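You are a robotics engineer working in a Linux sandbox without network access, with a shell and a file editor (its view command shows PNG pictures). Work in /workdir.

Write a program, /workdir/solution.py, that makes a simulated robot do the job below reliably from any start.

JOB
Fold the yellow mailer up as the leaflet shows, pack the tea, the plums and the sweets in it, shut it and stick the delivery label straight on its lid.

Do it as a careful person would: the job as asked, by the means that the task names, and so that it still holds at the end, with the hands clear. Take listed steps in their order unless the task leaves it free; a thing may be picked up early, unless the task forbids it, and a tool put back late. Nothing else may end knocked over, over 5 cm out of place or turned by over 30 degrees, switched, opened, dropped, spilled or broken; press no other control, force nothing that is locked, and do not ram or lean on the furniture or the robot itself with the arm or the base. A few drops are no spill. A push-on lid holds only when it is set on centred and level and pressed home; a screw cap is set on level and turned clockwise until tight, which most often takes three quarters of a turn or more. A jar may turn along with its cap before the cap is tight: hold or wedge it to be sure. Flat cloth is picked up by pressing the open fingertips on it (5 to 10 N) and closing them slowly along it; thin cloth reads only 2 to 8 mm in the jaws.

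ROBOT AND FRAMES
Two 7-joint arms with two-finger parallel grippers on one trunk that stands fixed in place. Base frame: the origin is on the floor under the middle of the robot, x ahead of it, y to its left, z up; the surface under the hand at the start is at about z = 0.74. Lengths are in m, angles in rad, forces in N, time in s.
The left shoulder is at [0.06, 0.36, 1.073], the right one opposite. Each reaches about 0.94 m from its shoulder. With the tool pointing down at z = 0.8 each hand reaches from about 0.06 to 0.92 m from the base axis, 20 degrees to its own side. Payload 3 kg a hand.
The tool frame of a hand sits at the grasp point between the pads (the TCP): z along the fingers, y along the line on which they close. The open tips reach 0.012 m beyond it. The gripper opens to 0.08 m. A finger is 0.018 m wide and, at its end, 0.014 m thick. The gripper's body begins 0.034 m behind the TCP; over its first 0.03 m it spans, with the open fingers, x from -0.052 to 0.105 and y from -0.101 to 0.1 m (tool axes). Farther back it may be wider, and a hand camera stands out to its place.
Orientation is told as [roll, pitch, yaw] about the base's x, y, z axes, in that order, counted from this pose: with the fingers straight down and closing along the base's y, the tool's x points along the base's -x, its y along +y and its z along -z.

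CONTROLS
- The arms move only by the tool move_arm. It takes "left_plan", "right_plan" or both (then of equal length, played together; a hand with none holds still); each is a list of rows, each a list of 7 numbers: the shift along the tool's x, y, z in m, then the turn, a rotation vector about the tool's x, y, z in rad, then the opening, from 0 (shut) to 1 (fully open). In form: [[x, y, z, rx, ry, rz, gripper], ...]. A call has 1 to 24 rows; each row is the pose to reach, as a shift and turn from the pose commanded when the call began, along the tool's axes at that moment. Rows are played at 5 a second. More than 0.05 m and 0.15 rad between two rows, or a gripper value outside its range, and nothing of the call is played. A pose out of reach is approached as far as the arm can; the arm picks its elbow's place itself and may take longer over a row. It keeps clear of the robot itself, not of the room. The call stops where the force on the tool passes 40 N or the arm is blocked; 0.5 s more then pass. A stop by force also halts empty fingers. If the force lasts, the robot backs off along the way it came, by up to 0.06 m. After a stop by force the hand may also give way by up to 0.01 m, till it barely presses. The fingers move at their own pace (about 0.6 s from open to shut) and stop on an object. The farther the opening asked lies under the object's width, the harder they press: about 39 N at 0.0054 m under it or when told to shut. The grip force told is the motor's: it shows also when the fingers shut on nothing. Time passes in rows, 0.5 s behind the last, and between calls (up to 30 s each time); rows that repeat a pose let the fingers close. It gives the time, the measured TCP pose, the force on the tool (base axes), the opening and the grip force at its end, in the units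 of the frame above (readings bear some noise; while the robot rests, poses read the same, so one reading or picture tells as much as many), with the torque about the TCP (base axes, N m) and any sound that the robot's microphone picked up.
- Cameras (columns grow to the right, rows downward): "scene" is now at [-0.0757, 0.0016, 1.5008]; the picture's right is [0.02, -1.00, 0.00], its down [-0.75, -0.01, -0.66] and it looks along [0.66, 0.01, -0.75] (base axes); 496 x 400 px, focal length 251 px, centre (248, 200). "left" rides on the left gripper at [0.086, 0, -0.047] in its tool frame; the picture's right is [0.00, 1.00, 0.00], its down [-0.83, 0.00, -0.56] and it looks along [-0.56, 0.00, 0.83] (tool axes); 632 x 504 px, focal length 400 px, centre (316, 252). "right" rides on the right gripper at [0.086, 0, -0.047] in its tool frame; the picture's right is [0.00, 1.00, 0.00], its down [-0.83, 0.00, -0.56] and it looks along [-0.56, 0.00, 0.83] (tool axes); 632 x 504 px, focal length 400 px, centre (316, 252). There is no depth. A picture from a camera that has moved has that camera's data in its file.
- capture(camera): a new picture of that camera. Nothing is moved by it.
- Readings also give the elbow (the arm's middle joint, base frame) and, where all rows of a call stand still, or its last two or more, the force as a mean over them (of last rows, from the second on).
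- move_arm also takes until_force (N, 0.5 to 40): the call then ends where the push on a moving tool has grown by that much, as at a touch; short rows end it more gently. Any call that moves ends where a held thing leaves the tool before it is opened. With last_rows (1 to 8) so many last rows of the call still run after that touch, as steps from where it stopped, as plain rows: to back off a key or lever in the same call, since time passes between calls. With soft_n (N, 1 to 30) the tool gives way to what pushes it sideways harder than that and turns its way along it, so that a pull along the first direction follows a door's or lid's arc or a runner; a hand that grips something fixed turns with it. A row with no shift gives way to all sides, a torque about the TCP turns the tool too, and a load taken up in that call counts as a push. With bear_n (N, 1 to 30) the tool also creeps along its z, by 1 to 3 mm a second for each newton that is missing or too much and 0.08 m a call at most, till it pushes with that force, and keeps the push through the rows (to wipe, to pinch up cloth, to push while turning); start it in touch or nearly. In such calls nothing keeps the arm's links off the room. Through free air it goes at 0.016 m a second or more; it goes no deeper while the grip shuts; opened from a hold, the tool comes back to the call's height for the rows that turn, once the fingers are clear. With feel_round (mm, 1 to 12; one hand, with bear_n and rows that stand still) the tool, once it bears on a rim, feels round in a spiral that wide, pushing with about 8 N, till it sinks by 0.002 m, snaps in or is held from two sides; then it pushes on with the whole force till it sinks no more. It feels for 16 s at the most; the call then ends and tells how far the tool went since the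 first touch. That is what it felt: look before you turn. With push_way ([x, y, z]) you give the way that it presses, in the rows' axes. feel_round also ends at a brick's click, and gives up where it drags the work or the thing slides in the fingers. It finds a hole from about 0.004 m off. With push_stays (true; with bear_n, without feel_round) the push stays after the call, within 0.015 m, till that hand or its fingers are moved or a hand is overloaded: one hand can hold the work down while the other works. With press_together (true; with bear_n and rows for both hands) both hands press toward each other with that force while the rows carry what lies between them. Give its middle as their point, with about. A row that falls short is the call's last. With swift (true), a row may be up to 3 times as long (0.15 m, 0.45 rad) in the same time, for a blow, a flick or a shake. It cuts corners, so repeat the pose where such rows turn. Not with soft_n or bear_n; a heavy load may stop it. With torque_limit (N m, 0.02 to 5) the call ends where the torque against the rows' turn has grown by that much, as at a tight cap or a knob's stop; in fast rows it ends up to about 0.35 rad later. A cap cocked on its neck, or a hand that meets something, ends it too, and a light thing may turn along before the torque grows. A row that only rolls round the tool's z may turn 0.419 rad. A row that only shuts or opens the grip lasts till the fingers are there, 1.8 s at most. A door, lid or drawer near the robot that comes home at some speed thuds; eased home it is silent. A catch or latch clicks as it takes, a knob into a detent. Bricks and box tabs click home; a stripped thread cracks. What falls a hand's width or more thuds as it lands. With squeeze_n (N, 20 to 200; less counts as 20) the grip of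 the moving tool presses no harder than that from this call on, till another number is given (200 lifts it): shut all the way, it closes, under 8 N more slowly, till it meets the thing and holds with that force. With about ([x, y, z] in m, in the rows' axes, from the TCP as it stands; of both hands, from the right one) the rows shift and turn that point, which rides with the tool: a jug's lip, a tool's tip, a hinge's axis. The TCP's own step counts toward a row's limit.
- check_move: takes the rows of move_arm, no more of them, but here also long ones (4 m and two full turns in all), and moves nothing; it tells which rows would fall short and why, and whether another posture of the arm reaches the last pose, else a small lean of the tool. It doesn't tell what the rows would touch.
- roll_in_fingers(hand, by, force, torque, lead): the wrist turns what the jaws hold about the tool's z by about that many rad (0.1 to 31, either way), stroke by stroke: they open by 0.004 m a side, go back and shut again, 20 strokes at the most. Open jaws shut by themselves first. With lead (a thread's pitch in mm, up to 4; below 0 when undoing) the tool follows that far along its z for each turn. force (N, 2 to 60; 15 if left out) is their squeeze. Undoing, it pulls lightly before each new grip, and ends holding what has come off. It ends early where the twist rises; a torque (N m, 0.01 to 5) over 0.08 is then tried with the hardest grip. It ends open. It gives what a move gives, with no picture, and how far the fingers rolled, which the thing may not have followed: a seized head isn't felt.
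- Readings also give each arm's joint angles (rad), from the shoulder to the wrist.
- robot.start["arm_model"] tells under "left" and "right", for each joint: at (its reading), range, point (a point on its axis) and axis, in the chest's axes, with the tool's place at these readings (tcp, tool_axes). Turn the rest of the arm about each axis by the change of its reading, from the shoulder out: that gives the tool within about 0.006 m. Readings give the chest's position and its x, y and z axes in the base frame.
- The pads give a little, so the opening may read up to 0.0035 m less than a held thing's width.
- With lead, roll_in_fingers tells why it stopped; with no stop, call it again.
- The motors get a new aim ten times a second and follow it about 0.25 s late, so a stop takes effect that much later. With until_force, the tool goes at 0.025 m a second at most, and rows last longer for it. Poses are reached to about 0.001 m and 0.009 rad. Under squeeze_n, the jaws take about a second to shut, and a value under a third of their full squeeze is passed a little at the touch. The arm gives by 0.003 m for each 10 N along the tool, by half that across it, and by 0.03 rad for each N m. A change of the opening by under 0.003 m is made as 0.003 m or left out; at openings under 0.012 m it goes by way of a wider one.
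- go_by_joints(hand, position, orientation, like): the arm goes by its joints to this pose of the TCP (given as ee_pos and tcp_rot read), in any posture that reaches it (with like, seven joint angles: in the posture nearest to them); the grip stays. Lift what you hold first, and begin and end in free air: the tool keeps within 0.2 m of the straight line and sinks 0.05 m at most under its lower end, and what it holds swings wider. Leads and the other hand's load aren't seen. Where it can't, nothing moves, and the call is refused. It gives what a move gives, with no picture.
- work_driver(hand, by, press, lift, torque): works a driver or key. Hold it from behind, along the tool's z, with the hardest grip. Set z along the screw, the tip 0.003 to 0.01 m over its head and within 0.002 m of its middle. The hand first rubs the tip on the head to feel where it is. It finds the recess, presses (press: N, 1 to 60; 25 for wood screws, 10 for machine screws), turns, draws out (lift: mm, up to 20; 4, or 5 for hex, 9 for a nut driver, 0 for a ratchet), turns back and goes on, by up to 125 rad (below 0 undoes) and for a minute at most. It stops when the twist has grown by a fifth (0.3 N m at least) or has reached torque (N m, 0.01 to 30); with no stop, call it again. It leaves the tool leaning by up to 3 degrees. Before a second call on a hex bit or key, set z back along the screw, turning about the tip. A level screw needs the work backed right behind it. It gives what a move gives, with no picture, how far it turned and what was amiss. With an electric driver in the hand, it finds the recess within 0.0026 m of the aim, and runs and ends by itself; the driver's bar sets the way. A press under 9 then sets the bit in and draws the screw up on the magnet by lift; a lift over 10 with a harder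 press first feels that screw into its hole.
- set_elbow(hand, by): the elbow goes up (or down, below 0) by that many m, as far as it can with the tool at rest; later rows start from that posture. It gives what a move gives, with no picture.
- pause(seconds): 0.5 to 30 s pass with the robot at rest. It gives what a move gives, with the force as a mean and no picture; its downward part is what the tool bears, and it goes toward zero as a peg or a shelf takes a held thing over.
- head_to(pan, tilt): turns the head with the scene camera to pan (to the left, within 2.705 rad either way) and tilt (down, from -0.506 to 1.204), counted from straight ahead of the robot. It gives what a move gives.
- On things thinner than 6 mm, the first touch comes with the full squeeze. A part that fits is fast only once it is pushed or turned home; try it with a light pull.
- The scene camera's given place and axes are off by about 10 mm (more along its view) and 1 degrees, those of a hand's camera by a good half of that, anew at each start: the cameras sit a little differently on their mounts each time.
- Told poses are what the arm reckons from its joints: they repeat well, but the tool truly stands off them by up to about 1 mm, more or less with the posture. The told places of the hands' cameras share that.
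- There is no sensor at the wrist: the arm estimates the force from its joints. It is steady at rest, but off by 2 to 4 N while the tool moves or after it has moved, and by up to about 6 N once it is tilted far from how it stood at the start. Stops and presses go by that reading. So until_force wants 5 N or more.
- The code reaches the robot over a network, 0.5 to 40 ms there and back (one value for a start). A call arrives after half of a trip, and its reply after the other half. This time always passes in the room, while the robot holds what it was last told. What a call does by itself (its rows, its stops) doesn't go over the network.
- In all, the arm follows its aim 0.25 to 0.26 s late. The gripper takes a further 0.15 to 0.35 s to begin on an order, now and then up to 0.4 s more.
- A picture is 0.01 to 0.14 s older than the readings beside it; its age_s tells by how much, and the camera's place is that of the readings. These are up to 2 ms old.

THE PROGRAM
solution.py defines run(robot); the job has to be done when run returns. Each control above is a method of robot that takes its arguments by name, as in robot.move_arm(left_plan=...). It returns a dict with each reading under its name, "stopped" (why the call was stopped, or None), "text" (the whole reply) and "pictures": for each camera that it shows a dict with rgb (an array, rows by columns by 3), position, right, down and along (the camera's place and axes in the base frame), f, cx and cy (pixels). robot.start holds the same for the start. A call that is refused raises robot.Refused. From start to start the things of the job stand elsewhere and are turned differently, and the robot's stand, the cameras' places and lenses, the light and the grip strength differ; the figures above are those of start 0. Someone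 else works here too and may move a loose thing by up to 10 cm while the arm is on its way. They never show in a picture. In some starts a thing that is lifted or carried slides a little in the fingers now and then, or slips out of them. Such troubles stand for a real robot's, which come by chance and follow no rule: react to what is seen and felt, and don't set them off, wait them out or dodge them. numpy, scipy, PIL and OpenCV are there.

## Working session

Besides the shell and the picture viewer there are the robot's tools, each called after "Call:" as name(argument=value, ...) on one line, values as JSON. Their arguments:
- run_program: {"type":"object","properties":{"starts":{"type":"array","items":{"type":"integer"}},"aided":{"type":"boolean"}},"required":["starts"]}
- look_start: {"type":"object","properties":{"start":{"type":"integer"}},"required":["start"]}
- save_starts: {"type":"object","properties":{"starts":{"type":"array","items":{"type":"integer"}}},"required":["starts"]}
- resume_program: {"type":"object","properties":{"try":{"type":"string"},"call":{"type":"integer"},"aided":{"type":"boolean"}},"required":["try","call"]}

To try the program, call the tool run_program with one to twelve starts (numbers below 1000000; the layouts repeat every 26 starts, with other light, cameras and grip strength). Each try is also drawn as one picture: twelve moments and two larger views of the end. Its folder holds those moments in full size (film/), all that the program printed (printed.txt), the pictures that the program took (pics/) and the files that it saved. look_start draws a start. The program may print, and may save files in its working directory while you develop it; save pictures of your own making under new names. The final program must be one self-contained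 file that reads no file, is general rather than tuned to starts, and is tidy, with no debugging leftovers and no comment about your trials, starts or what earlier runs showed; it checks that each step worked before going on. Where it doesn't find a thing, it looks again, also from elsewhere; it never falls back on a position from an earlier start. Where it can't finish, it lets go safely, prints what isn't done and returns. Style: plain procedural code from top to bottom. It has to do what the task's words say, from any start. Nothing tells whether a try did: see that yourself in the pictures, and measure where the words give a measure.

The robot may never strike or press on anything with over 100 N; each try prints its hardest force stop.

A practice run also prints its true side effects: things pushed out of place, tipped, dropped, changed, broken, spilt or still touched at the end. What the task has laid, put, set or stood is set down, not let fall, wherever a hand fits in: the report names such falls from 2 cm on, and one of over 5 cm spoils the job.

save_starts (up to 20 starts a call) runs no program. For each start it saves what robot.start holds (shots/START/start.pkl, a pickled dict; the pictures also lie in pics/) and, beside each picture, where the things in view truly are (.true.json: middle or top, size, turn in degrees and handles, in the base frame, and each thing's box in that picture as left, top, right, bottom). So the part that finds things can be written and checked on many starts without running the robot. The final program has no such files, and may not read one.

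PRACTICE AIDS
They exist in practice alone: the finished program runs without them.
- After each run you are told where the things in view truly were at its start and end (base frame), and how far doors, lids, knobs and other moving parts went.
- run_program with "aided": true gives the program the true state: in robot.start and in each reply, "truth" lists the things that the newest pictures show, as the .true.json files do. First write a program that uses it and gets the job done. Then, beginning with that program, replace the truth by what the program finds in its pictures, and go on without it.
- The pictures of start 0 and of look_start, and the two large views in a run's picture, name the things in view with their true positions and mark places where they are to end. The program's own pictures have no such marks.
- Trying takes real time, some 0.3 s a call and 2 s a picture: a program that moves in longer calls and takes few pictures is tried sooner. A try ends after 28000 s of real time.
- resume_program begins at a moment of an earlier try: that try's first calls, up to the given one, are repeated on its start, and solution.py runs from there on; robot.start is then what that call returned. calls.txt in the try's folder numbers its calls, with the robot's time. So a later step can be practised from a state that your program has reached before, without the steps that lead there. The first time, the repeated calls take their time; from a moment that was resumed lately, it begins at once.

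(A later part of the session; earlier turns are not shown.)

```bash
cd /workdir && cat dev/src/d1_look.py dev/src/d2_plan.py
```

```text
# ---------------------------------------------------------------- looking

def view_pose(side, tip=(0.24, -0.05, 0.25), camera=0, lean=(8, 0), place=None):
    """A pose beside the mailer, clear of its lid, from which the hand's camera sees it."""
    x, y, yaw = world['mailer'] if place is None else place
    square = -90 * DEG + np.clip(wrap(yaw + 90 * DEG), -0.4, 0.4)
    return pose_at(side, tip, tool_axes(camera, lean), FULL, place=vec(np.clip(x, 0.47, world['edge'] + 0.28), y, square))


def park(side, place=None):
    """Takes a hand up and out to its view pose."""
    if world['doing'][side] == 'parked':
        return
    if world['doing'][side] != 'moving':
        draw_back(side)
    position, axes, width = aim(side)
    clear = position + UP * max(0, TABLE + 0.13 - position[2])
    beside = view_pose(side, (0.2 - 0.07 * axes[2, 2], -0.05, 0.2), place=place)[0]
    move_both({side: [(clear, axes, width), (beside, axes, FULL)]})
    swing(side, view_pose(side, place=place))
    world['doing'][side] = 'parked'


def park_both():
    for side in sorted(HAND, key=lambda side: world['doing'][side] != 'moving'):
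        park(side)


def prepare_to_lean(side):
    """Where the mailer's end points at the right shoulder, that elbow goes in, so that the wrist stays bent as the hand leans."""
    if side > 0 and wrap(world['mailer'][2]) < -99 * DEG:
        swing(side, view_pose(side), RIGHT_ELBOW_IN)
        log('   elbow in', np.round(reading(1, 'joint angles'), 2), np.round(reading(1, 'elbow'), 2))


def parked_views():
    return [take_view('scene')] + [take_view(HAND[side]) for side in HAND if world['doing'][side] == 'parked']


def look(*panels):
    """Measures where the mailer stands and how far the named panels are folded."""
    views = parked_views()
    guess = {**world['folds'], **values_of(world['mailer'])}
    values, fit = measure_mailer(views, guess, panels, 1)
    if fit < 0.7:
        values, fit = max((values, fit), measure_mailer(views, guess, panels, 4), key=lambda result: result[1])
    values = dev_look(views, panels, values, fit)
    check(fit > 0.45, 'the mailer could not be made out')
    world['mailer'] = place_of(values)
    world['folds'].update({name: values[name] for name in panels})


def measure_mailer(views, guess, panels, stride):
    """Returns the place and angles that fit the views best, and the share of the outline that fits."""
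    colours = [colour_map(view, 'mailer') for view in views]
    score = area_score(views, colours, mailer_solids, in_base((0, 0, 0)))
    if stride > 1:
        guess = climb(score, guess, {'x': 0.008 * stride, 'y': 0.008 * stride, 'yaw': 3 * stride})[0]
    for name in panels * stride:
        guess = max(({**guess, name: angle} for angle in range(0, 37 if name == 'rock' else 131, 6)), key=score)
    guess = climb(score, guess, {'x': 0.008, 'y': 0.008, 'yaw': 3, **dict.fromkeys(panels, 6)})[0]
    spread = {'x': 0.01, 'y': 0.01, 'yaw': 3, **{name: 3 for name, angle in world['folds'].items() if angle > 5}, **dict.fromkeys(panels, 8)}
    values, counts = fit_outline(views, colours, mailer_solids, guess, spread)
    seams = [(view, seam_map(view)) for view in views if view['camera'] != 'scene']
    for name in panels:
        if name[0] in ('front ear', 'back ear', 'wing', 'inner') and seams:
            values = max(({**values, name: angle} for angle in range(0, 131, 2)), key=lambda trial: score(trial) + 80 * on_seam(seams, trial, name))
    return values, counts[:, 1].sum() / max(counts[:, 0].sum(), 1)


def on_seam(seams, values, name):
    """How well the cut edge of a flap lies on a line in the pictures."""
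    outline = np.array(PANELS[name][3])
    edge = np.array([(*(a + (b - a) * part), HALF_CARD) for a, b in zip(outline, outline[1:])
                     for part in np.arange(0, 1, 0.002 / np.linalg.norm(b - a))])
    axes, shift = panel_places(values)[name]
    points = placed(edge @ axes.T + shift, place_of(values))
    return np.mean([sample(seam, project(view, points)[0][None]).mean() for view, seam in seams])


def find_table_edge(view):
    """The x at which the grey of the table top begins."""
    xs = np.arange(0.1, 0.7, 0.002)
    colour = np.percentile(from_above(view, view['saturation'], xs, np.arange(-0.45, 0.45, 0.01)), 30, axis=1)
    step = 10 + np.argmax([colour[i - 8:i].mean() - colour[i:i + 8].mean() - colour[i:i + 60].mean() for i in range(10, 220)])
    part = colour[step - 5:step + 7]
    top = part.argmax()
    return np.interp(-(part[top] + part[-1]) / 2, -np.minimum.accumulate(part[top:]), xs[step - 5 + top:step + 7])


def find_blank(view):
    """Searches the scene picture for the flat blank."""
    colour = colour_map(view, 'mailer')
    spots = blobs(opened((colour > 0.5) & view['table'], 3), 300)
    check(spots, 'the mailer was not seen')
    middle = on_plane(view, spots[0]).mean(0)
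    score = area_score([view], [colour], mailer_solids, middle)
    trials = [values_of(vec(*middle[:2] - 0.06 * way(yaw + 90), yaw * DEG)) for yaw in range(0, 360, 15)]
    trials = [climb(score, trial, {'x': 0.02, 'y': 0.02, 'yaw': 6}) for trial in sorted(trials, key=score)[-4:]]
    return max(trials, key=lambda trial: trial[1])[0]


def map_table(view):
    """Finds the bare parts of the table top, the foot of the leaflet and roughly the label on its feeder."""
    xs, ys = np.arange(0, 0.7, 0.005) + world['edge'], np.arange(-0.75, 0.75, 0.005)
    x, y = np.meshgrid(xs, ys, indexing='ij')
    value, saturation, hidden = (from_above(view, view[name], xs, ys) for name in ('value', 'saturation', 'hidden'))
    grey, light = (saturation < 0.25) & (hidden < 0.5), np.log(value + 0.01)
    terms = np.dstack([np.ones_like(x), x, y, x * y, y * y])
    bare = grey & (x < xs[84]) & (abs(y) < 0.55) & (abs(light) < 0.5)
    for limit in (0.25, 0.15, 0.1, 0.07):
        excess = light - terms @ np.linalg.lstsq(terms[bare], light[bare], rcond=None)[0]
        bare &= abs(excess) < limit

    def points_of(cells):
        return np.c_[xs[cells[:, 1].astype(int)], ys[cells[:, 0].astype(int)]]

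    roomy = cv2.erode((grey & (abs(excess) < 0.25)).astype(np.uint8), np.ones((21, 21)), borderValue=0) > 0
    world['bare'] = np.c_[x[roomy], y[roomy]][::7]
    printed = grey & (excess > 0.08) & (from_above(view, seam_map(view), xs, ys) > 0.12) & (x > xs[70]) & (abs(y) < 0.52)
    leaflet = blobs(cv2.morphologyEx(opened(printed, 2), cv2.MORPH_CLOSE, np.ones((5, 5))), 200)
    feeder = blobs(opened((excess < -0.45) & (saturation < 0.5) & (hidden < 0.5) & (abs(y) < 0.68) & (x > xs[6]) & (x < xs[124]), 5), 150)
    check(leaflet and feeder, 'the leaflet or the label feeder was not seen')
    foot = points_of(leaflet[0])
    world['leaflet'] = np.array([(foot[foot[:, 1] == column, 0].min(), column) for column in np.unique(foot[:, 1])])
    middle = points_of(feeder[0]).mean(0)
    world['label'] = vec(*on_plane(view, project(view, vec(*middle, TABLE))[0], FEEDER[2] * 0.7)[:2] - vec(0.02, 0), -90 * DEG)


def survey():
    """Finds the table and the things on it, and learns from views of the flat blank how the cameras sit on their mounts."""
    note_reply(world['robot'].head_to(pan=0.0, tilt=0.85))
    move_both({side: [(vec(0.45, -0.3 * side, TABLE + 0.42), tool_axes(-90 * side), FULL)] for side in HAND})
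    world['edge'] = find_table_edge(take_view('scene'))
    views = [take_view(camera) for camera in CAMERAS]
    guess = find_blank(views[0])
    world['mailer'] = place_of(guess)
    for stand in [((0.19, -0.10, 0.27), -80, (22, -5)), ((0.2, 0.02, 0.21), 35, (10, 0)), ()]:
        stop = move_both({side: [view_pose(side, *stand)] for side in HAND})
        check(not stop, stop)
        views += [take_view(HAND[side]) for side in HAND]
    world['doing'] = dict.fromkeys(HAND, 'parked')
    colours = [colour_map(view, 'mailer') for view in views]
    guess = climb(area_score(views[1:], colours[1:], mailer_solids, in_base((0, 0, 0))), guess, {'x': 0.01, 'y': 0.01, 'yaw': 2})[0]
    spread = {'x': 0.02, 'y': 0.02, 'yaw': 3, **{(camera, i): 0.015 for camera in CAMERAS for i in range(6)}}
    values, counts = fit_outline(views, colours, mailer_solids, guess, spread, (0.025, 0.02, 0.012, 0.007, 0.004, 0.003, 0.003))
    log('survey', counts.tolist(), [np.round([values[c, i] * 1000 for i in range(6)], 1) for c in CAMERAS])
    check((counts[:, 1] > 0.6 * counts[:, 0]).all(), 'the views of the blank do not agree')
    for camera in CAMERAS:
        world['mounts'][camera] += [values[camera, i] for i in range(6)]
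    world['mailer'], world['edge'] = place_of(values), find_table_edge(views[0])
    map_table(views[0])
    for name in CARTONS:
        world['cartons'][name] = find_carton(name, views[:1])
        if world['cartons'][name] is None:
            seek_carton(name)
    find_label()
    park_both()
    dev_survey()


def find_carton(name, views, low=0.0):
    """The place of a carton whose underside is `low` over the table, by the view in which it shows largest."""
    def solids(values):
        return [placed(block(CARTONS[name], low), place_of(values))]

    found = []
    for view in views:
        patches = cv2.morphologyEx((colour_map(view, name) > 0.55).astype(np.uint8), cv2.MORPH_CLOSE, np.ones((3, 3)))
        for pixels in blobs(opened(patches & ~view['hidden'], 2 if view['camera'] == 'scene' else 7), 25):
            hull = cv2.convexHull(pixels.astype(np.int32))
            outline = on_plane(view, hull[:, 0].astype(float), low + 0.015)[:, :2].astype(np.float32)
            (x, y), size, _ = cv2.minAreaRect(outline)
            if 0.02 < min(size) < 0.09 and 0.045 < max(size) < 0.125 and 0 < x - world['edge'] < 0.6 and abs(y) < 0.66:
                found.append((len(pixels), view, hull, x, y))
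    if not found:
        return None
    _, view, hull, x, y = max(found, key=lambda entry: entry[0])
    colour = cv2.fillConvexPoly(np.zeros_like(view['value']), hull, 1)
    score = area_score([{**view, 'table': True}], [colour], solids, vec(x, y, TABLE))
    guess = max(({'x': x, 'y': y, 'yaw': yaw} for yaw in range(0, 180, 10)), key=score)
    guess = climb(score, guess, {'x': 0.004, 'y': 0.004, 'yaw': 5})[0]
    return place_of(fit_outline([view], [cv2.blur(colour, (3, 3))], solids, guess, {'x': 0.005, 'y': 0.005, 'yaw': 8})[0])


def label_solids(height):
    return lambda values: [placed(block(LABEL, height), place_of(values))]


def find_label():
    """The right hand looks at the label on its feeder; the label's y points from its free end toward the feeder."""
    for _ in range(3):
        x, y, _ = world['label']
        move(1, (vec(x - 0.03, y, TABLE + 0.22), tool_axes(180), FULL))
        view = take_view('right')
        ground = on_plane(view, pixel_grid(view), FEEDER[2])[..., :2]
        near = (np.linalg.norm(ground - (x, y), axis=2) < 0.13) & ~view['hidden']
        dark = blobs(opened(near & (view['value'] < 0.65) & (view['saturation'] < 0.5), 7), 3000)
        if not dark:
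            continue
        feeder = cv2.fillConvexPoly(np.zeros_like(view['value']), cv2.convexHull(np.vstack(dark).astype(np.int32)), 1) > 0
        white = np.percentile(view['value'][feeder], 93)
        colour = np.clip((view['value'] / white - 0.6) / 0.4, 0, 1).astype(np.float32)
        paper = cv2.morphologyEx(((colour > 0.55) & feeder).astype(np.uint8), cv2.MORPH_CLOSE, np.ones((11, 11)))
        for pixels in blobs(opened(paper, 25), 3000)[:1]:
            middle, size, angle = cv2.minAreaRect(on_plane(view, pixels, FEEDER[2])[:, :2].astype(np.float32))
            yaw = angle + 90 * (size[0] > size[1])
            yaw += 180 * ((on_plane(view, np.vstack(dark), FEEDER[2])[:, :2].mean(0) - middle) @ way(yaw + 90) < 0)
            values, counts = fit_outline([view], [colour], label_solids(FEEDER[2]), {'x': middle[0], 'y': middle[1], 'yaw': wrap(yaw, 360)},
                                         {'x': 0.005, 'y': 0.005, 'yaw': 5}, (0.004, 0.003, 0.002))
            world['label'] = place_of(values)
            log('label', world['label'], size, counts.tolist(), white)
            if counts[0, 1] > max(30, 0.8 * counts[0, 0]) and np.linalg.norm(world['label'][:2] - (x, y)) < 0.05:
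                return
    raise Failed('the label was not seen')


# ---------------------------------------------------------------- making room
# A zone is a list of rectangles (left, right, front, back) in the mailer's frame.

BLANK = [(-0.23, 0.23, -0.06, 0.06), (-0.15, 0.15, -0.12, 0.225), (-0.085, 0.085, 0.2, 0.287)]
TRAY = [(-0.23, 0.23, -0.06, 0.06), (-0.15, 0.15, -0.12, 0.175)]
LOW_WORK = TRAY + [(-0.31, 0.31, -0.04, 0.05)]
HIGH_WORK = TRAY + [(-0.385, 0.385, -0.07, 0.05), (-0.35, 0.35, -0.09, 0.1), (-0.27, 0.27, -0.125, 0.175)]
SHOULDERS = {side: vec(0.06, -0.36 * side) for side in HAND}
OVERHANG = 0.02         # of the front wall, while the first creases are made


def wing_zones(side):
    """The zones that low and high things have to keep out of while that hand raises the back wall."""
    def beside(reach, front, back):
        return (*sorted([0, reach * side]), front, back)

    low = BLANK + [beside(0.19, 0.15, 0.25), beside(-0.31, -0.04, 0.05)]
    return low, low + [beside(0.3, 0, 0.19), beside(0.26, 0, 0.31), beside(0.21, -0.16, 0), beside(-0.26, -0.11, 0.11)]


def feeder_points():
    """Points round the feeder and the label that sticks out of it."""
    body = [(x, FEEDER_BEHIND + y, 0) for x in (-0.06, 0, 0.06) for y in (-0.06, 0, 0.06)]
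    return placed(np.vstack([body, block(LABEL)[:2]]), world['label'])[:, :2]


def room(points, places, zone):
    """How far each point lies outside the zone at each of the places; below 0 inside."""
    offset = np.reshape(points, (1, -1, 2)) - np.reshape(places, (-1, 1, 3))[..., :2]
    yaw = np.reshape(places, (-1, 3))[:, 2:]
    x = offset[..., 0] * np.cos(yaw) + offset[..., 1] * np.sin(yaw)
    y = offset[..., 1] * np.cos(yaw) - offset[..., 0] * np.sin(yaw)
    gaps = []
    for left, right, front, back in zone:
        across, along = np.maximum(left - x, x - right), np.maximum(front - y, y - back)
        gaps.append(np.hypot(np.maximum(across, 0), np.maximum(along, 0)) + np.minimum(np.maximum(across, along), 0))
    return np.min(gaps, 0)


def room_outside(zones, points):
    """How far each point lies outside all of the zones, each of which is given with its places."""
    return np.min([room(points, places, zone).min(0) for places, zone in zones], 0)


def crowding(places, low, high):
    """For each place, a cost for how near the feeder, the leaflet and the robot are, and the room left to each carton."""
    fixed = np.vstack([feeder_points(), world['leaflet'][::4], world['leaflet'][-1:], [(0.14, y) for y in np.arange(-0.2, 0.21, 0.05)]])
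    gap = room(fixed, places, high).min(1)
    cost = 300 * np.maximum(0.012 - gap, 0) + 25 * np.maximum(0.04 - gap, 0)
    return cost, room([place[:2] for place in world['cartons'].values()], places, low)


def place_cost(places, low, high, best_x):
    """A cost for working at each of the places: what is in the way, and how far it is from where the arms work best."""
    cost, cartons = crowding(places, low, high)
    return cost + 0.4 * (cartons < 0.055).sum(1) + (((places - vec(best_x, 0, -90 * DEG)) / vec(0.07, 0.25, 0.45)) ** 2).sum(1)


def reach(side, places, x, y):
    """How far the point (x, y) of that hand's half lies from its shoulder at each of the places."""
    return room(SHOULDERS[side], places, [(side * x, side * x, y, y)])[:, 0]


def reach_cost(places):
    """A cost for each place at which a hand would fold too near its shoulder or too far from it."""
    return sum(30 * np.maximum(0.45 - reach(side, places, 0.07, -0.07), 0) + 60 * np.maximum(0.36 - reach(side, places, 0.24, -0.05), 0)
               + 150 * np.maximum(reach(side, places, 0.02, 0.09) - 0.78, 0) for side in HAND)


def route(start, goal, bow=(0, 0), turns=0):
    """Places from start to goal, along a line that is bent aside by `bow`."""
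    change = vec(*(goal - start)[:2], wrap(goal[2] - start[2]) + 2 * np.pi * turns)
    return np.array([start + change * part + vec(*bow, 0) * np.sin(np.pi * part) for part in np.linspace(0, 1, 25)])


def route_cost(places):
    cost, cartons = crowding(places, BLANK, BLANK)
    length = np.linalg.norm(np.diff(places * vec(1, 1, 0.2), axis=0), axis=1).sum()
    off_table = max(world['edge'] + 0.09 - places[:, 0].min(), 0)
    return cost.max() + 0.2 * cost.mean() + 0.4 * (cartons.min(0) < 0.055).sum() + 3 * length + 200 * off_table


def best_route(goal):
    """The cheapest way for the flat blank to `goal`, and its cost."""
    start = world['mailer']
    turn = wrap(goal[2] - start[2])
    routes = [route(start, goal, (x, y), turns) for x in (-0.05, 0, 0.05) for y in (-0.1, -0.05, 0, 0.05, 0.1)
              for turns in [0] + [-np.sign(turn)] * int(abs(turn) > 2)]
    costs = [route_cost(places) for places in routes]
    return routes[int(np.argmin(costs))], min(costs)


def choose_places():
    """Chooses where and by which hand the blank is creased at the table's edge, where and by which hand its back wall is raised,
    and where the rest is done."""
    places = np.array([(x, y, yaw * DEG) for x in np.arange(max(0.42, world['edge'] + 0.1), 0.6, 0.015)
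                       for y in np.arange(-0.2, 0.35, 0.02) for yaw in range(-114, -65, 6)])
    work_cost = place_cost(places, LOW_WORK, HIGH_WORK, 0.54) + reach_cost(places)
    endings = []
    for side in HAND:
        wing_cost = place_cost(places, *wing_zones(side), 0.49) + 150 * np.maximum(reach(side, places, 0.16, 0.3) - 0.8, 0)
        for work in (work_cost.argmin(), (work_cost + wing_cost).argmin()):
            apart = np.linalg.norm((places - places[work]) * vec(1, 1, 0.2), axis=1)
            cost = work_cost[work] + wing_cost + 3 * apart + 0.4 * (apart > 0)
            endings.append((cost.min(), side, places[cost.argmin()], places[work]))
    plans = []
    for side in HAND:
        for y in np.arange(0, 0.27, 0.03) * side:
            edge = vec(world['edge'] + 0.119 - OVERHANG, y, -90 * DEG)
            first = best_route(edge)[1] + ((abs(y) - 0.07) / 0.2) ** 2
            plans += [(first + route_cost(route(edge, wing)) + cost + 0.3 * (sweeper != side), side, edge, sweeper, wing, work)
                      for cost, sweeper, wing, work in endings]
    best = min(plans, key=lambda plan: plan[0])
    world.update(zip(['edge hand', 'edge place', 'wing hand', 'wing place', 'work place'], best[1:]))
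    log('plan', round(best[0], 2), world['edge hand'], world['wing hand'], *[np.round(world[k + ' place'] / vec(1, 1, DEG), 3) for k in ('edge', 'wing', 'work')])
```

```bash
cd /workdir && cat dev/src/f_pack.py dev/src/g_shut.py
```

```text
# ---------------------------------------------------------------- packing
# The left hand handles the cartons.

FLOOR = 0.003           # the top of the mailer's base
BITE = 0.007            # so much of a carton's height is gripped, which keeps the palm over the walls
BERTHS = {'tea': -0.039, 'plums': 0.041, 'sweets': 0.002}


def at_height(pose, height, width=None):
    """A pose with the finger tips that high over the table."""
    return shifted(pose, UP * (TABLE + TIP + height - pose[0][2]), width)


def round_the_lid(pose):
    """The pose, moved far enough to the left for the hand to pass the lid."""
    x, y, z = in_mailer(pose[0])
    return in_base((min(x, -0.29) if world['folds']['back'] > 45 else x, y, z)), pose[1], pose[2]


def seek_carton(name):
    """Looks for a carton from two places high over the table."""
    for x, aside in [(0.42, 0.3), (0.52, 0.1)]:
        high = vec(x, min(world['mailer'][1] + aside, 0.5), TABLE + 0.42), tool_axes(180, (15, 0)), FULL
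        move(-1, at_height(aim(-1), 0.36), high)
        place = find_carton(name, [take_view('scene'), take_view('left')])
        if place is not None:
            world['cartons'][name] = place
            return
    raise Failed('the %s was not seen' % name)


def carton_grip(name, place, bearing):
    """The open fingers round a carton. Near the shoulder the wrist has to lean away from it."""
    width, _, height = CARTONS[name]
    outward = place[:2] - SHOULDERS[-1]
    lean = np.interp(np.linalg.norm(outward), [0.21, 0.31], [22, 0])
    axes = tool_axes(bearing, lean * unit(outward))
    tips = vec(*place[:2] + 0.006 * way(bearing), TABLE + height - BITE - width / 2 * abs(axes[2, 1]))
    return tips - TIP * axes[:, 2], axes, width + 0.016


def stand_over(name):
    """Lowers the open hand toward a carton and looks at it again at each stage. Returns the pose that grips it."""
    bearing = 135
    for _ in range(8):
        place, (position, axes, _) = world['cartons'][name], aim(-1)
        bearing += wrap(place[2] / DEG + 90 - bearing, 180)
        grip = carton_grip(name, place, bearing)
        off, height = np.linalg.norm((position - grip[0])[:2]), position[2] - grip[0][2]
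        over = off < 0.015 and height < 0.08 and np.linalg.norm(turn_of(grip[1] @ axes.T)) < 0.3
        if over and height < 0.03:
            return grip
        hover = shifted(grip, UP * (0.025 if over else 0.07), FULL)
        if height > 0.08:
            move(-1, round_the_lid(at_height(hover, max(0.13, height))), round_the_lid(at_height(hover, 0.13)), hover)
        else:
            move(-1, shifted(aim(-1), UP * max(hover[0][2] - position[2], 0)), hover)
        place = find_carton(name, [take_view('left')])
        if place is None:
            move(-1, round_the_lid(at_height(hover, 0.13)))
            seek_carton(name)
        else:
            world['cartons'][name] = place
        dev_carton(name)
    raise Failed('the %s could not be made out' % name)


def carry(*path, **options):
    move(-1, *path, **options)
    check(reading(-1, 'opening') > 0.015, 'the carton slipped out of the fingers')


def pick_carton(name):
    """Lifts a carton off the table. Returns the pose in which it was gripped."""
    grip = stand_over(name)
    move(-1, shifted(grip, UP * 0.018))
    resync(-1)
    check(not feel(-1, grip, force=8, step=0.004), 'the fingers met something beside the %s' % name)
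    set_width(-1, 0, squeeze_n=20)
    note('gripped ' + name, -1)
    check(abs(reading(-1, 'opening') - CARTONS[name][0]) < 0.007, 'the %s was not gripped' % name)
    carry(shifted(aim(-1), UP * 0.01), at_height(aim(-1), 0.052), step=0.02)
    return grip


def set_aside(name, grip, zones):
    """Carries the held carton to the nearest bare spot outside the zones and sets it down."""
    def distance_to(points):
        return np.linalg.norm(world['bare'][:, None] - np.reshape(points, (-1, 2)), axis=2).min(1)

    place, radius = world['cartons'][name], distance_to(SHOULDERS[-1])
    others = [world['cartons'][other][:2] for other in CARTONS if other != name]
    spare = np.min([room_outside(zones, world['bare']) - 0.07, distance_to(others) - 0.115, radius - 0.34, 0.75 - radius,
                    distance_to(world['leaflet']) - 0.15, distance_to(world['label'][:2]) - 0.25], 0)
    spot = world['bare'][(distance_to(place[:2]) - 30 * np.minimum(spare, 0)).argmin()]
    down = shifted(grip, (*spot - place[:2], 0), 0)
    carry(at_height(down, 0.052), shifted(down, UP * 0.015), step=0.03)
    feel(-1, shifted(down, -UP * 0.002), step=0.0015)
    world['cartons'][name] = vec(*spot, place[2])
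    let_go(-1, CARTONS[name][0] + 0.012)
    park(-1)


def clear_way(places):
    """Moves the cartons that lie on the blank's way, or where the hands will work, to bare spots."""
    zones = [(np.vstack([places, route(world['edge place'], world['wing place'])]), BLANK),
             (world['wing place'], wing_zones(world['wing hand'])[0]),
             (route(world['wing place'], world['work place']), TRAY), (world['work place'], LOW_WORK)]
    for name in CARTONS:
        if room_outside(zones, world['cartons'][name][:2]) < 0.05:
            set_aside(name, pick_carton(name), zones)


def in_tray(x, height, width, y=-0.002):
    """The finger tips across the tray; higher up they keep farther from the lid."""
    return pose_at(-1, (-x, np.interp(height, [0.088, 0.095], [y, -0.025]), height), tool_axes(-90), width)


def is_packed(name):
    """Looks down into the tray for the carton's colour."""
    move(-1, in_tray(0, 0.12, FULL))
    view = take_view('left')
    inside = painted(view, [placed(block((0.17, 0.1, 0), 0.025), world['mailer'])]) & ~view['hidden']
    lit = view['value'] > 0.55 * np.median(view['value'][inside])
    share = opened((colour_map(view, name) > 0.55) & lit, 3)[inside].mean()
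    log('   share', name, round(share, 3))
    return share > 0.05


def offset_in_fingers(name):
    """How far the middle of the held carton lies beyond the finger tips, by where its near end is seen."""
    _, length, height = CARTONS[name]
    view, tips = take_view('left'), spot_now(-1)
    for pixels in blobs(opened((colour_map(view, name) > 0.55) & ~view['hidden'], 7), 3000)[:1]:
        return np.percentile(in_mailer(on_plane(view, pixels, tips[2] + BITE - height))[:, 1], 0.3) + length / 2 - tips[1]
    return 0.006


def lower_into_tray(name):
    """Carries the held carton over its berth, allows for how it has slid in the fingers, and sets it down."""
    width, _, height = CARTONS[name]
    x, low = BERTHS[name], FLOOR + (CARTONS['tea'][2] + 0.002 if name == 'sweets' else height - BITE)
    carry(round_the_lid(aim(-1)), at_height(in_tray(-0.27, 0.096, 0), 0.052), in_tray(-0.22, 0.096, 0), in_tray(x, 0.096, 0), step=0.04)
    resync(-1)
    y = np.clip(0.003 - offset_in_fingers(name), -0.022, 0.002)
    log('   in hand', round(y * 1000, 1))
    carry(in_tray(x, 0.088, 0, y), in_tray(x, low + 0.016, 0, y), step=0.012)
    feel(-1, in_tray(x, low - 0.001, 0, y), step=0.0015)
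    note('down ' + name, -1)
    set_width(-1, width + 0.005)
    move(-1, shifted(aim(-1), UP * 0.012), in_tray(x, 0.088, width + 0.005, y), in_tray(x, 0.11, width + 0.005), step=0.02)


def spread_cartons():
    """Pushes the first two cartons apart with the backs of the fingers."""
    x = BERTHS['sweets']
    move(-1, in_tray(x, 0.096, 0), in_tray(x, 0.088, 0), in_tray(x, 0.056, 0), step=0.02)
    if not feel(-1, in_tray(x, 0.020, 0), force=8, step=0.003):
        move_both({-1: [in_tray(x, 0.020, width) for width in (0.014, 0.021, 0.028, 0.028, 0.022)]})
    note('spread', -1)
    move(-1, *[in_tray(x, height, aim(-1)[2]) for height in (0.088, 0.096, 0.12)], step=0.02)


def pack_carton(name):
    beside = in_tray(-0.27, 0.13, FULL)
    if world['again']:
        move(-1, beside)
    if not (world['again'] and is_packed(name)):
        if world['again']:
            move(-1, beside)
        grip = pick_carton(name)
        if grip[1][2, 2] > -np.cos(3 * DEG):
            set_aside(name, grip, [(world['mailer'], LOW_WORK)])
            pick_carton(name)
        lower_into_tray(name)
        check(is_packed(name), 'the %s is not in the mailer' % name)
    dev_packed()
    if name == 'plums':
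        spread_cartons()
    move(-1, beside)
    if name == 'sweets':
        park(-1)
        look()


# ---------------------------------------------------------------- shutting

def ridge_pose(side, x, height):
    """A level hand with the lower edges of its finger tips at `x` and `height`."""
    return pose_at(side, (x, -0.012, height), tool_axes(180, (85, 0)), 0.06, (-0.009, 0, TIP))


def hold_ridge(side):
    """Bears on the top of a finished side wall, clear of the lid."""
    if world['doing'][side] == 'holding the ridge':
        return
    park_both()
    move(side, half_level(side, 0.06), ridge_pose(side, 0.14, 0.125), ridge_pose(side, 0.115, 0.085))
    resync(side)
    move(side, ridge_pose(side, 0.11, 0.073), ridge_pose(side, 0.0935, 0.071), step=0.012)
    check(feel(side, ridge_pose(side, 0.0935, 0.055), step=0.001), 'the side wall was not felt')
    bear_down(side, 24, 'holding the ridge')
    look()


def wing_pose(side, wing):
    """A level hand whose front finger has carried the lid wing round to `wing`; the rear finger backs the lid at the end."""
    lid = np.interp(wing, [-20, 0, 20, 50, 90], [0, 3, 10, 8, 0])
    axes, shift = panel_places({'back': 89, 'lid': lid, ('wing', 1): wing})['wing', 1]
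    point = axes @ vec(0.0875 + np.interp(wing, [110, 160], [0.04, 0.034]), 0.168, 0) + shift
    width = max(0.0625 - point[1] + np.interp(wing, [110, 150], [0.012, 0]), 0.04 * (wing < 110))
    return pose_at(side, point, tool_axes(180, (80, 0)), width,
                   (0, -width / 2 - 0.014 * np.clip(3 * way(wing)[0], 0, 1), TIP))


def fold_wing(side):
    hold_ridge(-side)
    path = [wing_pose(side, wing) for wing in [-20, *range(0, 161, 10), 165]]
    out = about_z(world['mailer'][2]) @ vec(side * 0.06, 0, 0)
    move(side, half_level(side, 0.04), shifted(path[0], out + UP * 0.03), shifted(path[0], out / 2))
    resync(side)
    move(side, *path[:5], step=0.01)
    note('wing 30', side)
    move(side, *path[5:11], step=0.01)
    note('wing 90', side)
    move(side, *path[11:], path[-1], step=0.01)
    note('wing over', side)
    wait(2)
    move(side, *path[-2:7:-1], shifted(path[8], out), step=0.02)
    park(side)
    look('lid', ('wing', side))
    check(world['folds']['wing', side] > 84, 'a wing of the lid sprang back')


def tuck_point(lid, tuck, radius, face=HALF_CARD):
    axes, shift = panel_places({'back': 89, 'lid': lid, 'tuck': tuck})['tuck']
    return axes @ vec(0.01, 0.230 + radius, face) + shift


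def pinched_tuck(side, lid, tuck, width=0.0, radius=0.033):
    return pose_at(side, tuck_point(lid, tuck, radius), tool_axes(0, (0, 1 - lid - tuck)), width)


def crease_tuck(side):
    """Pinches the tuck flap from above and bends it forward."""
    above = pinched_tuck(side, 0, 0, 0.04, 0.12)
    move(side, shifted(aim(side), UP * (above[0] - aim(side)[0])), above, pinched_tuck(side, 0, 0, 0.04, 0.07))
    resync(side)
    move(side, pinched_tuck(side, 0, 0, 0.04), step=0.012)
    set_width(side, 0, squeeze_n=60)
    note('tuck pinched', side)
    check(0.001 < reading(side, 'opening') < 0.008, 'the tuck flap was not gripped')
    move(side, *[pinched_tuck(side, -min(10, tuck / 3), tuck) for tuck in range(5, 41, 5)], ease=False)
    note('tuck 40', side)
    move(side, *[pinched_tuck(side, -10, tuck) for tuck in range(45, 81, 5)], ease=False)
    note('tuck 80', side)
    wait(3)
    move(side, *[pinched_tuck(side, lid, tuck) for lid, tuck in [(-7, 70), (-3, 56), (0, 42)]], ease=False)
    let_go(side, 0.04, 0.045)
    note('tuck rest', side)


def lid_point(lid, radius):
    axes, shift = panel_places({'back': 89, 'lid': lid})['lid']
    return axes @ vec(0.01, 0.118 + radius, 0) + shift


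def tucking_pose(side, lid, tuck, radius):
    """The front pad lies on the outside of the tuck flap; the rear finger closes in on the lid as the corner sharpens."""
    front, rear = tuck_point(lid, tuck, radius, 0), lid_point(lid, 0.06)
    chord = rear - front
    lean = np.interp(tuck, [60, 108], [-35, -np.arctan2(chord[2], chord[1]) / DEG])
    width = np.interp(tuck, [92, 108], [FULL, np.linalg.norm(chord)])
    return pose_at(side, front, tool_axes(0, (0, lean)), width, (0, width / 2, TIP))


def lid_pose(side, lid, radius, width, lean=0):
    """The rear finger's tip on the lid, `radius` from its hinge."""
    return pose_at(side, lid_point(lid, radius), tool_axes(0, (0, lean)), width, (0, -width / 2, TIP))


TUCKING = [(0, 20, 0.045), (0, 42, 0.045), (8, 58, 0.044), (16, 76, 0.042), (26, 92, 0.04), (38, 104, 0.036), (48, 112, 0.032),
           (58, 112, 0.029), (70, 110, 0.027)]


def tuck_lid_in(side):
    """Curls the tuck flap in while the lid comes down, and pushes the lid on till the flap is inside the front wall."""
    lid, tuck = world['folds']['lid'], world['folds']['tuck']
    path = [tucking_pose(side, max(state[0], lid * (lid > 15)), max(state[1], tuck - 22), state[2]) for state in TUCKING]
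    move(side, shifted(path[0], UP * 0.03), path[0])
    resync(side)
    for index in range(1, len(path), 2):
        move(side, *path[index:index + 2], step=0.007, ease=False)
        note('tucking %s' % (TUCKING[index + 1],), side)
    move(side, *[lid_pose(side, 71, 0.06, width, -9) for width in (0.055, 0.063, 0.071, FULL, FULL)], ease=False)
    note('on lid', side)
    move(side, lid_pose(side, 80, 0.06, FULL, -8), lid_pose(side, 92, 0.06, FULL, -3), step=0.002, ease=False)
    note('92', side)
    move(side, shifted(aim(side), UP * 0.04), step=0.01)
    note('off', side)


def press_lid_home(side):
    set_width(side, 0.012)
    move(side, lid_pose(side, 62, 0.085, 0.012))
    move(side, lid_pose(side, 70, 0.085, 0.012), lid_pose(side, 82, 0.085, 0.012), step=0.01)
    feel(side, lid_pose(side, 98, 0.085, 0.012), force=15, step=0.0012)
    note('home', side)
    wait(5)
    draw_back(side)


def shut_lid():
    folds = world['folds']
    if folds['lid'] < 65:
        hold_ridge(1)
        if folds['tuck'] < 30:
            crease_tuck(-1)
            folds['tuck'] = 42
        tuck_lid_in(-1)
    press_lid_home(-1)
    park_both()
    folds['tuck'] = 90
    look('lid')
    check(folds['lid'] > 86, 'the lid did not stay shut')
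```

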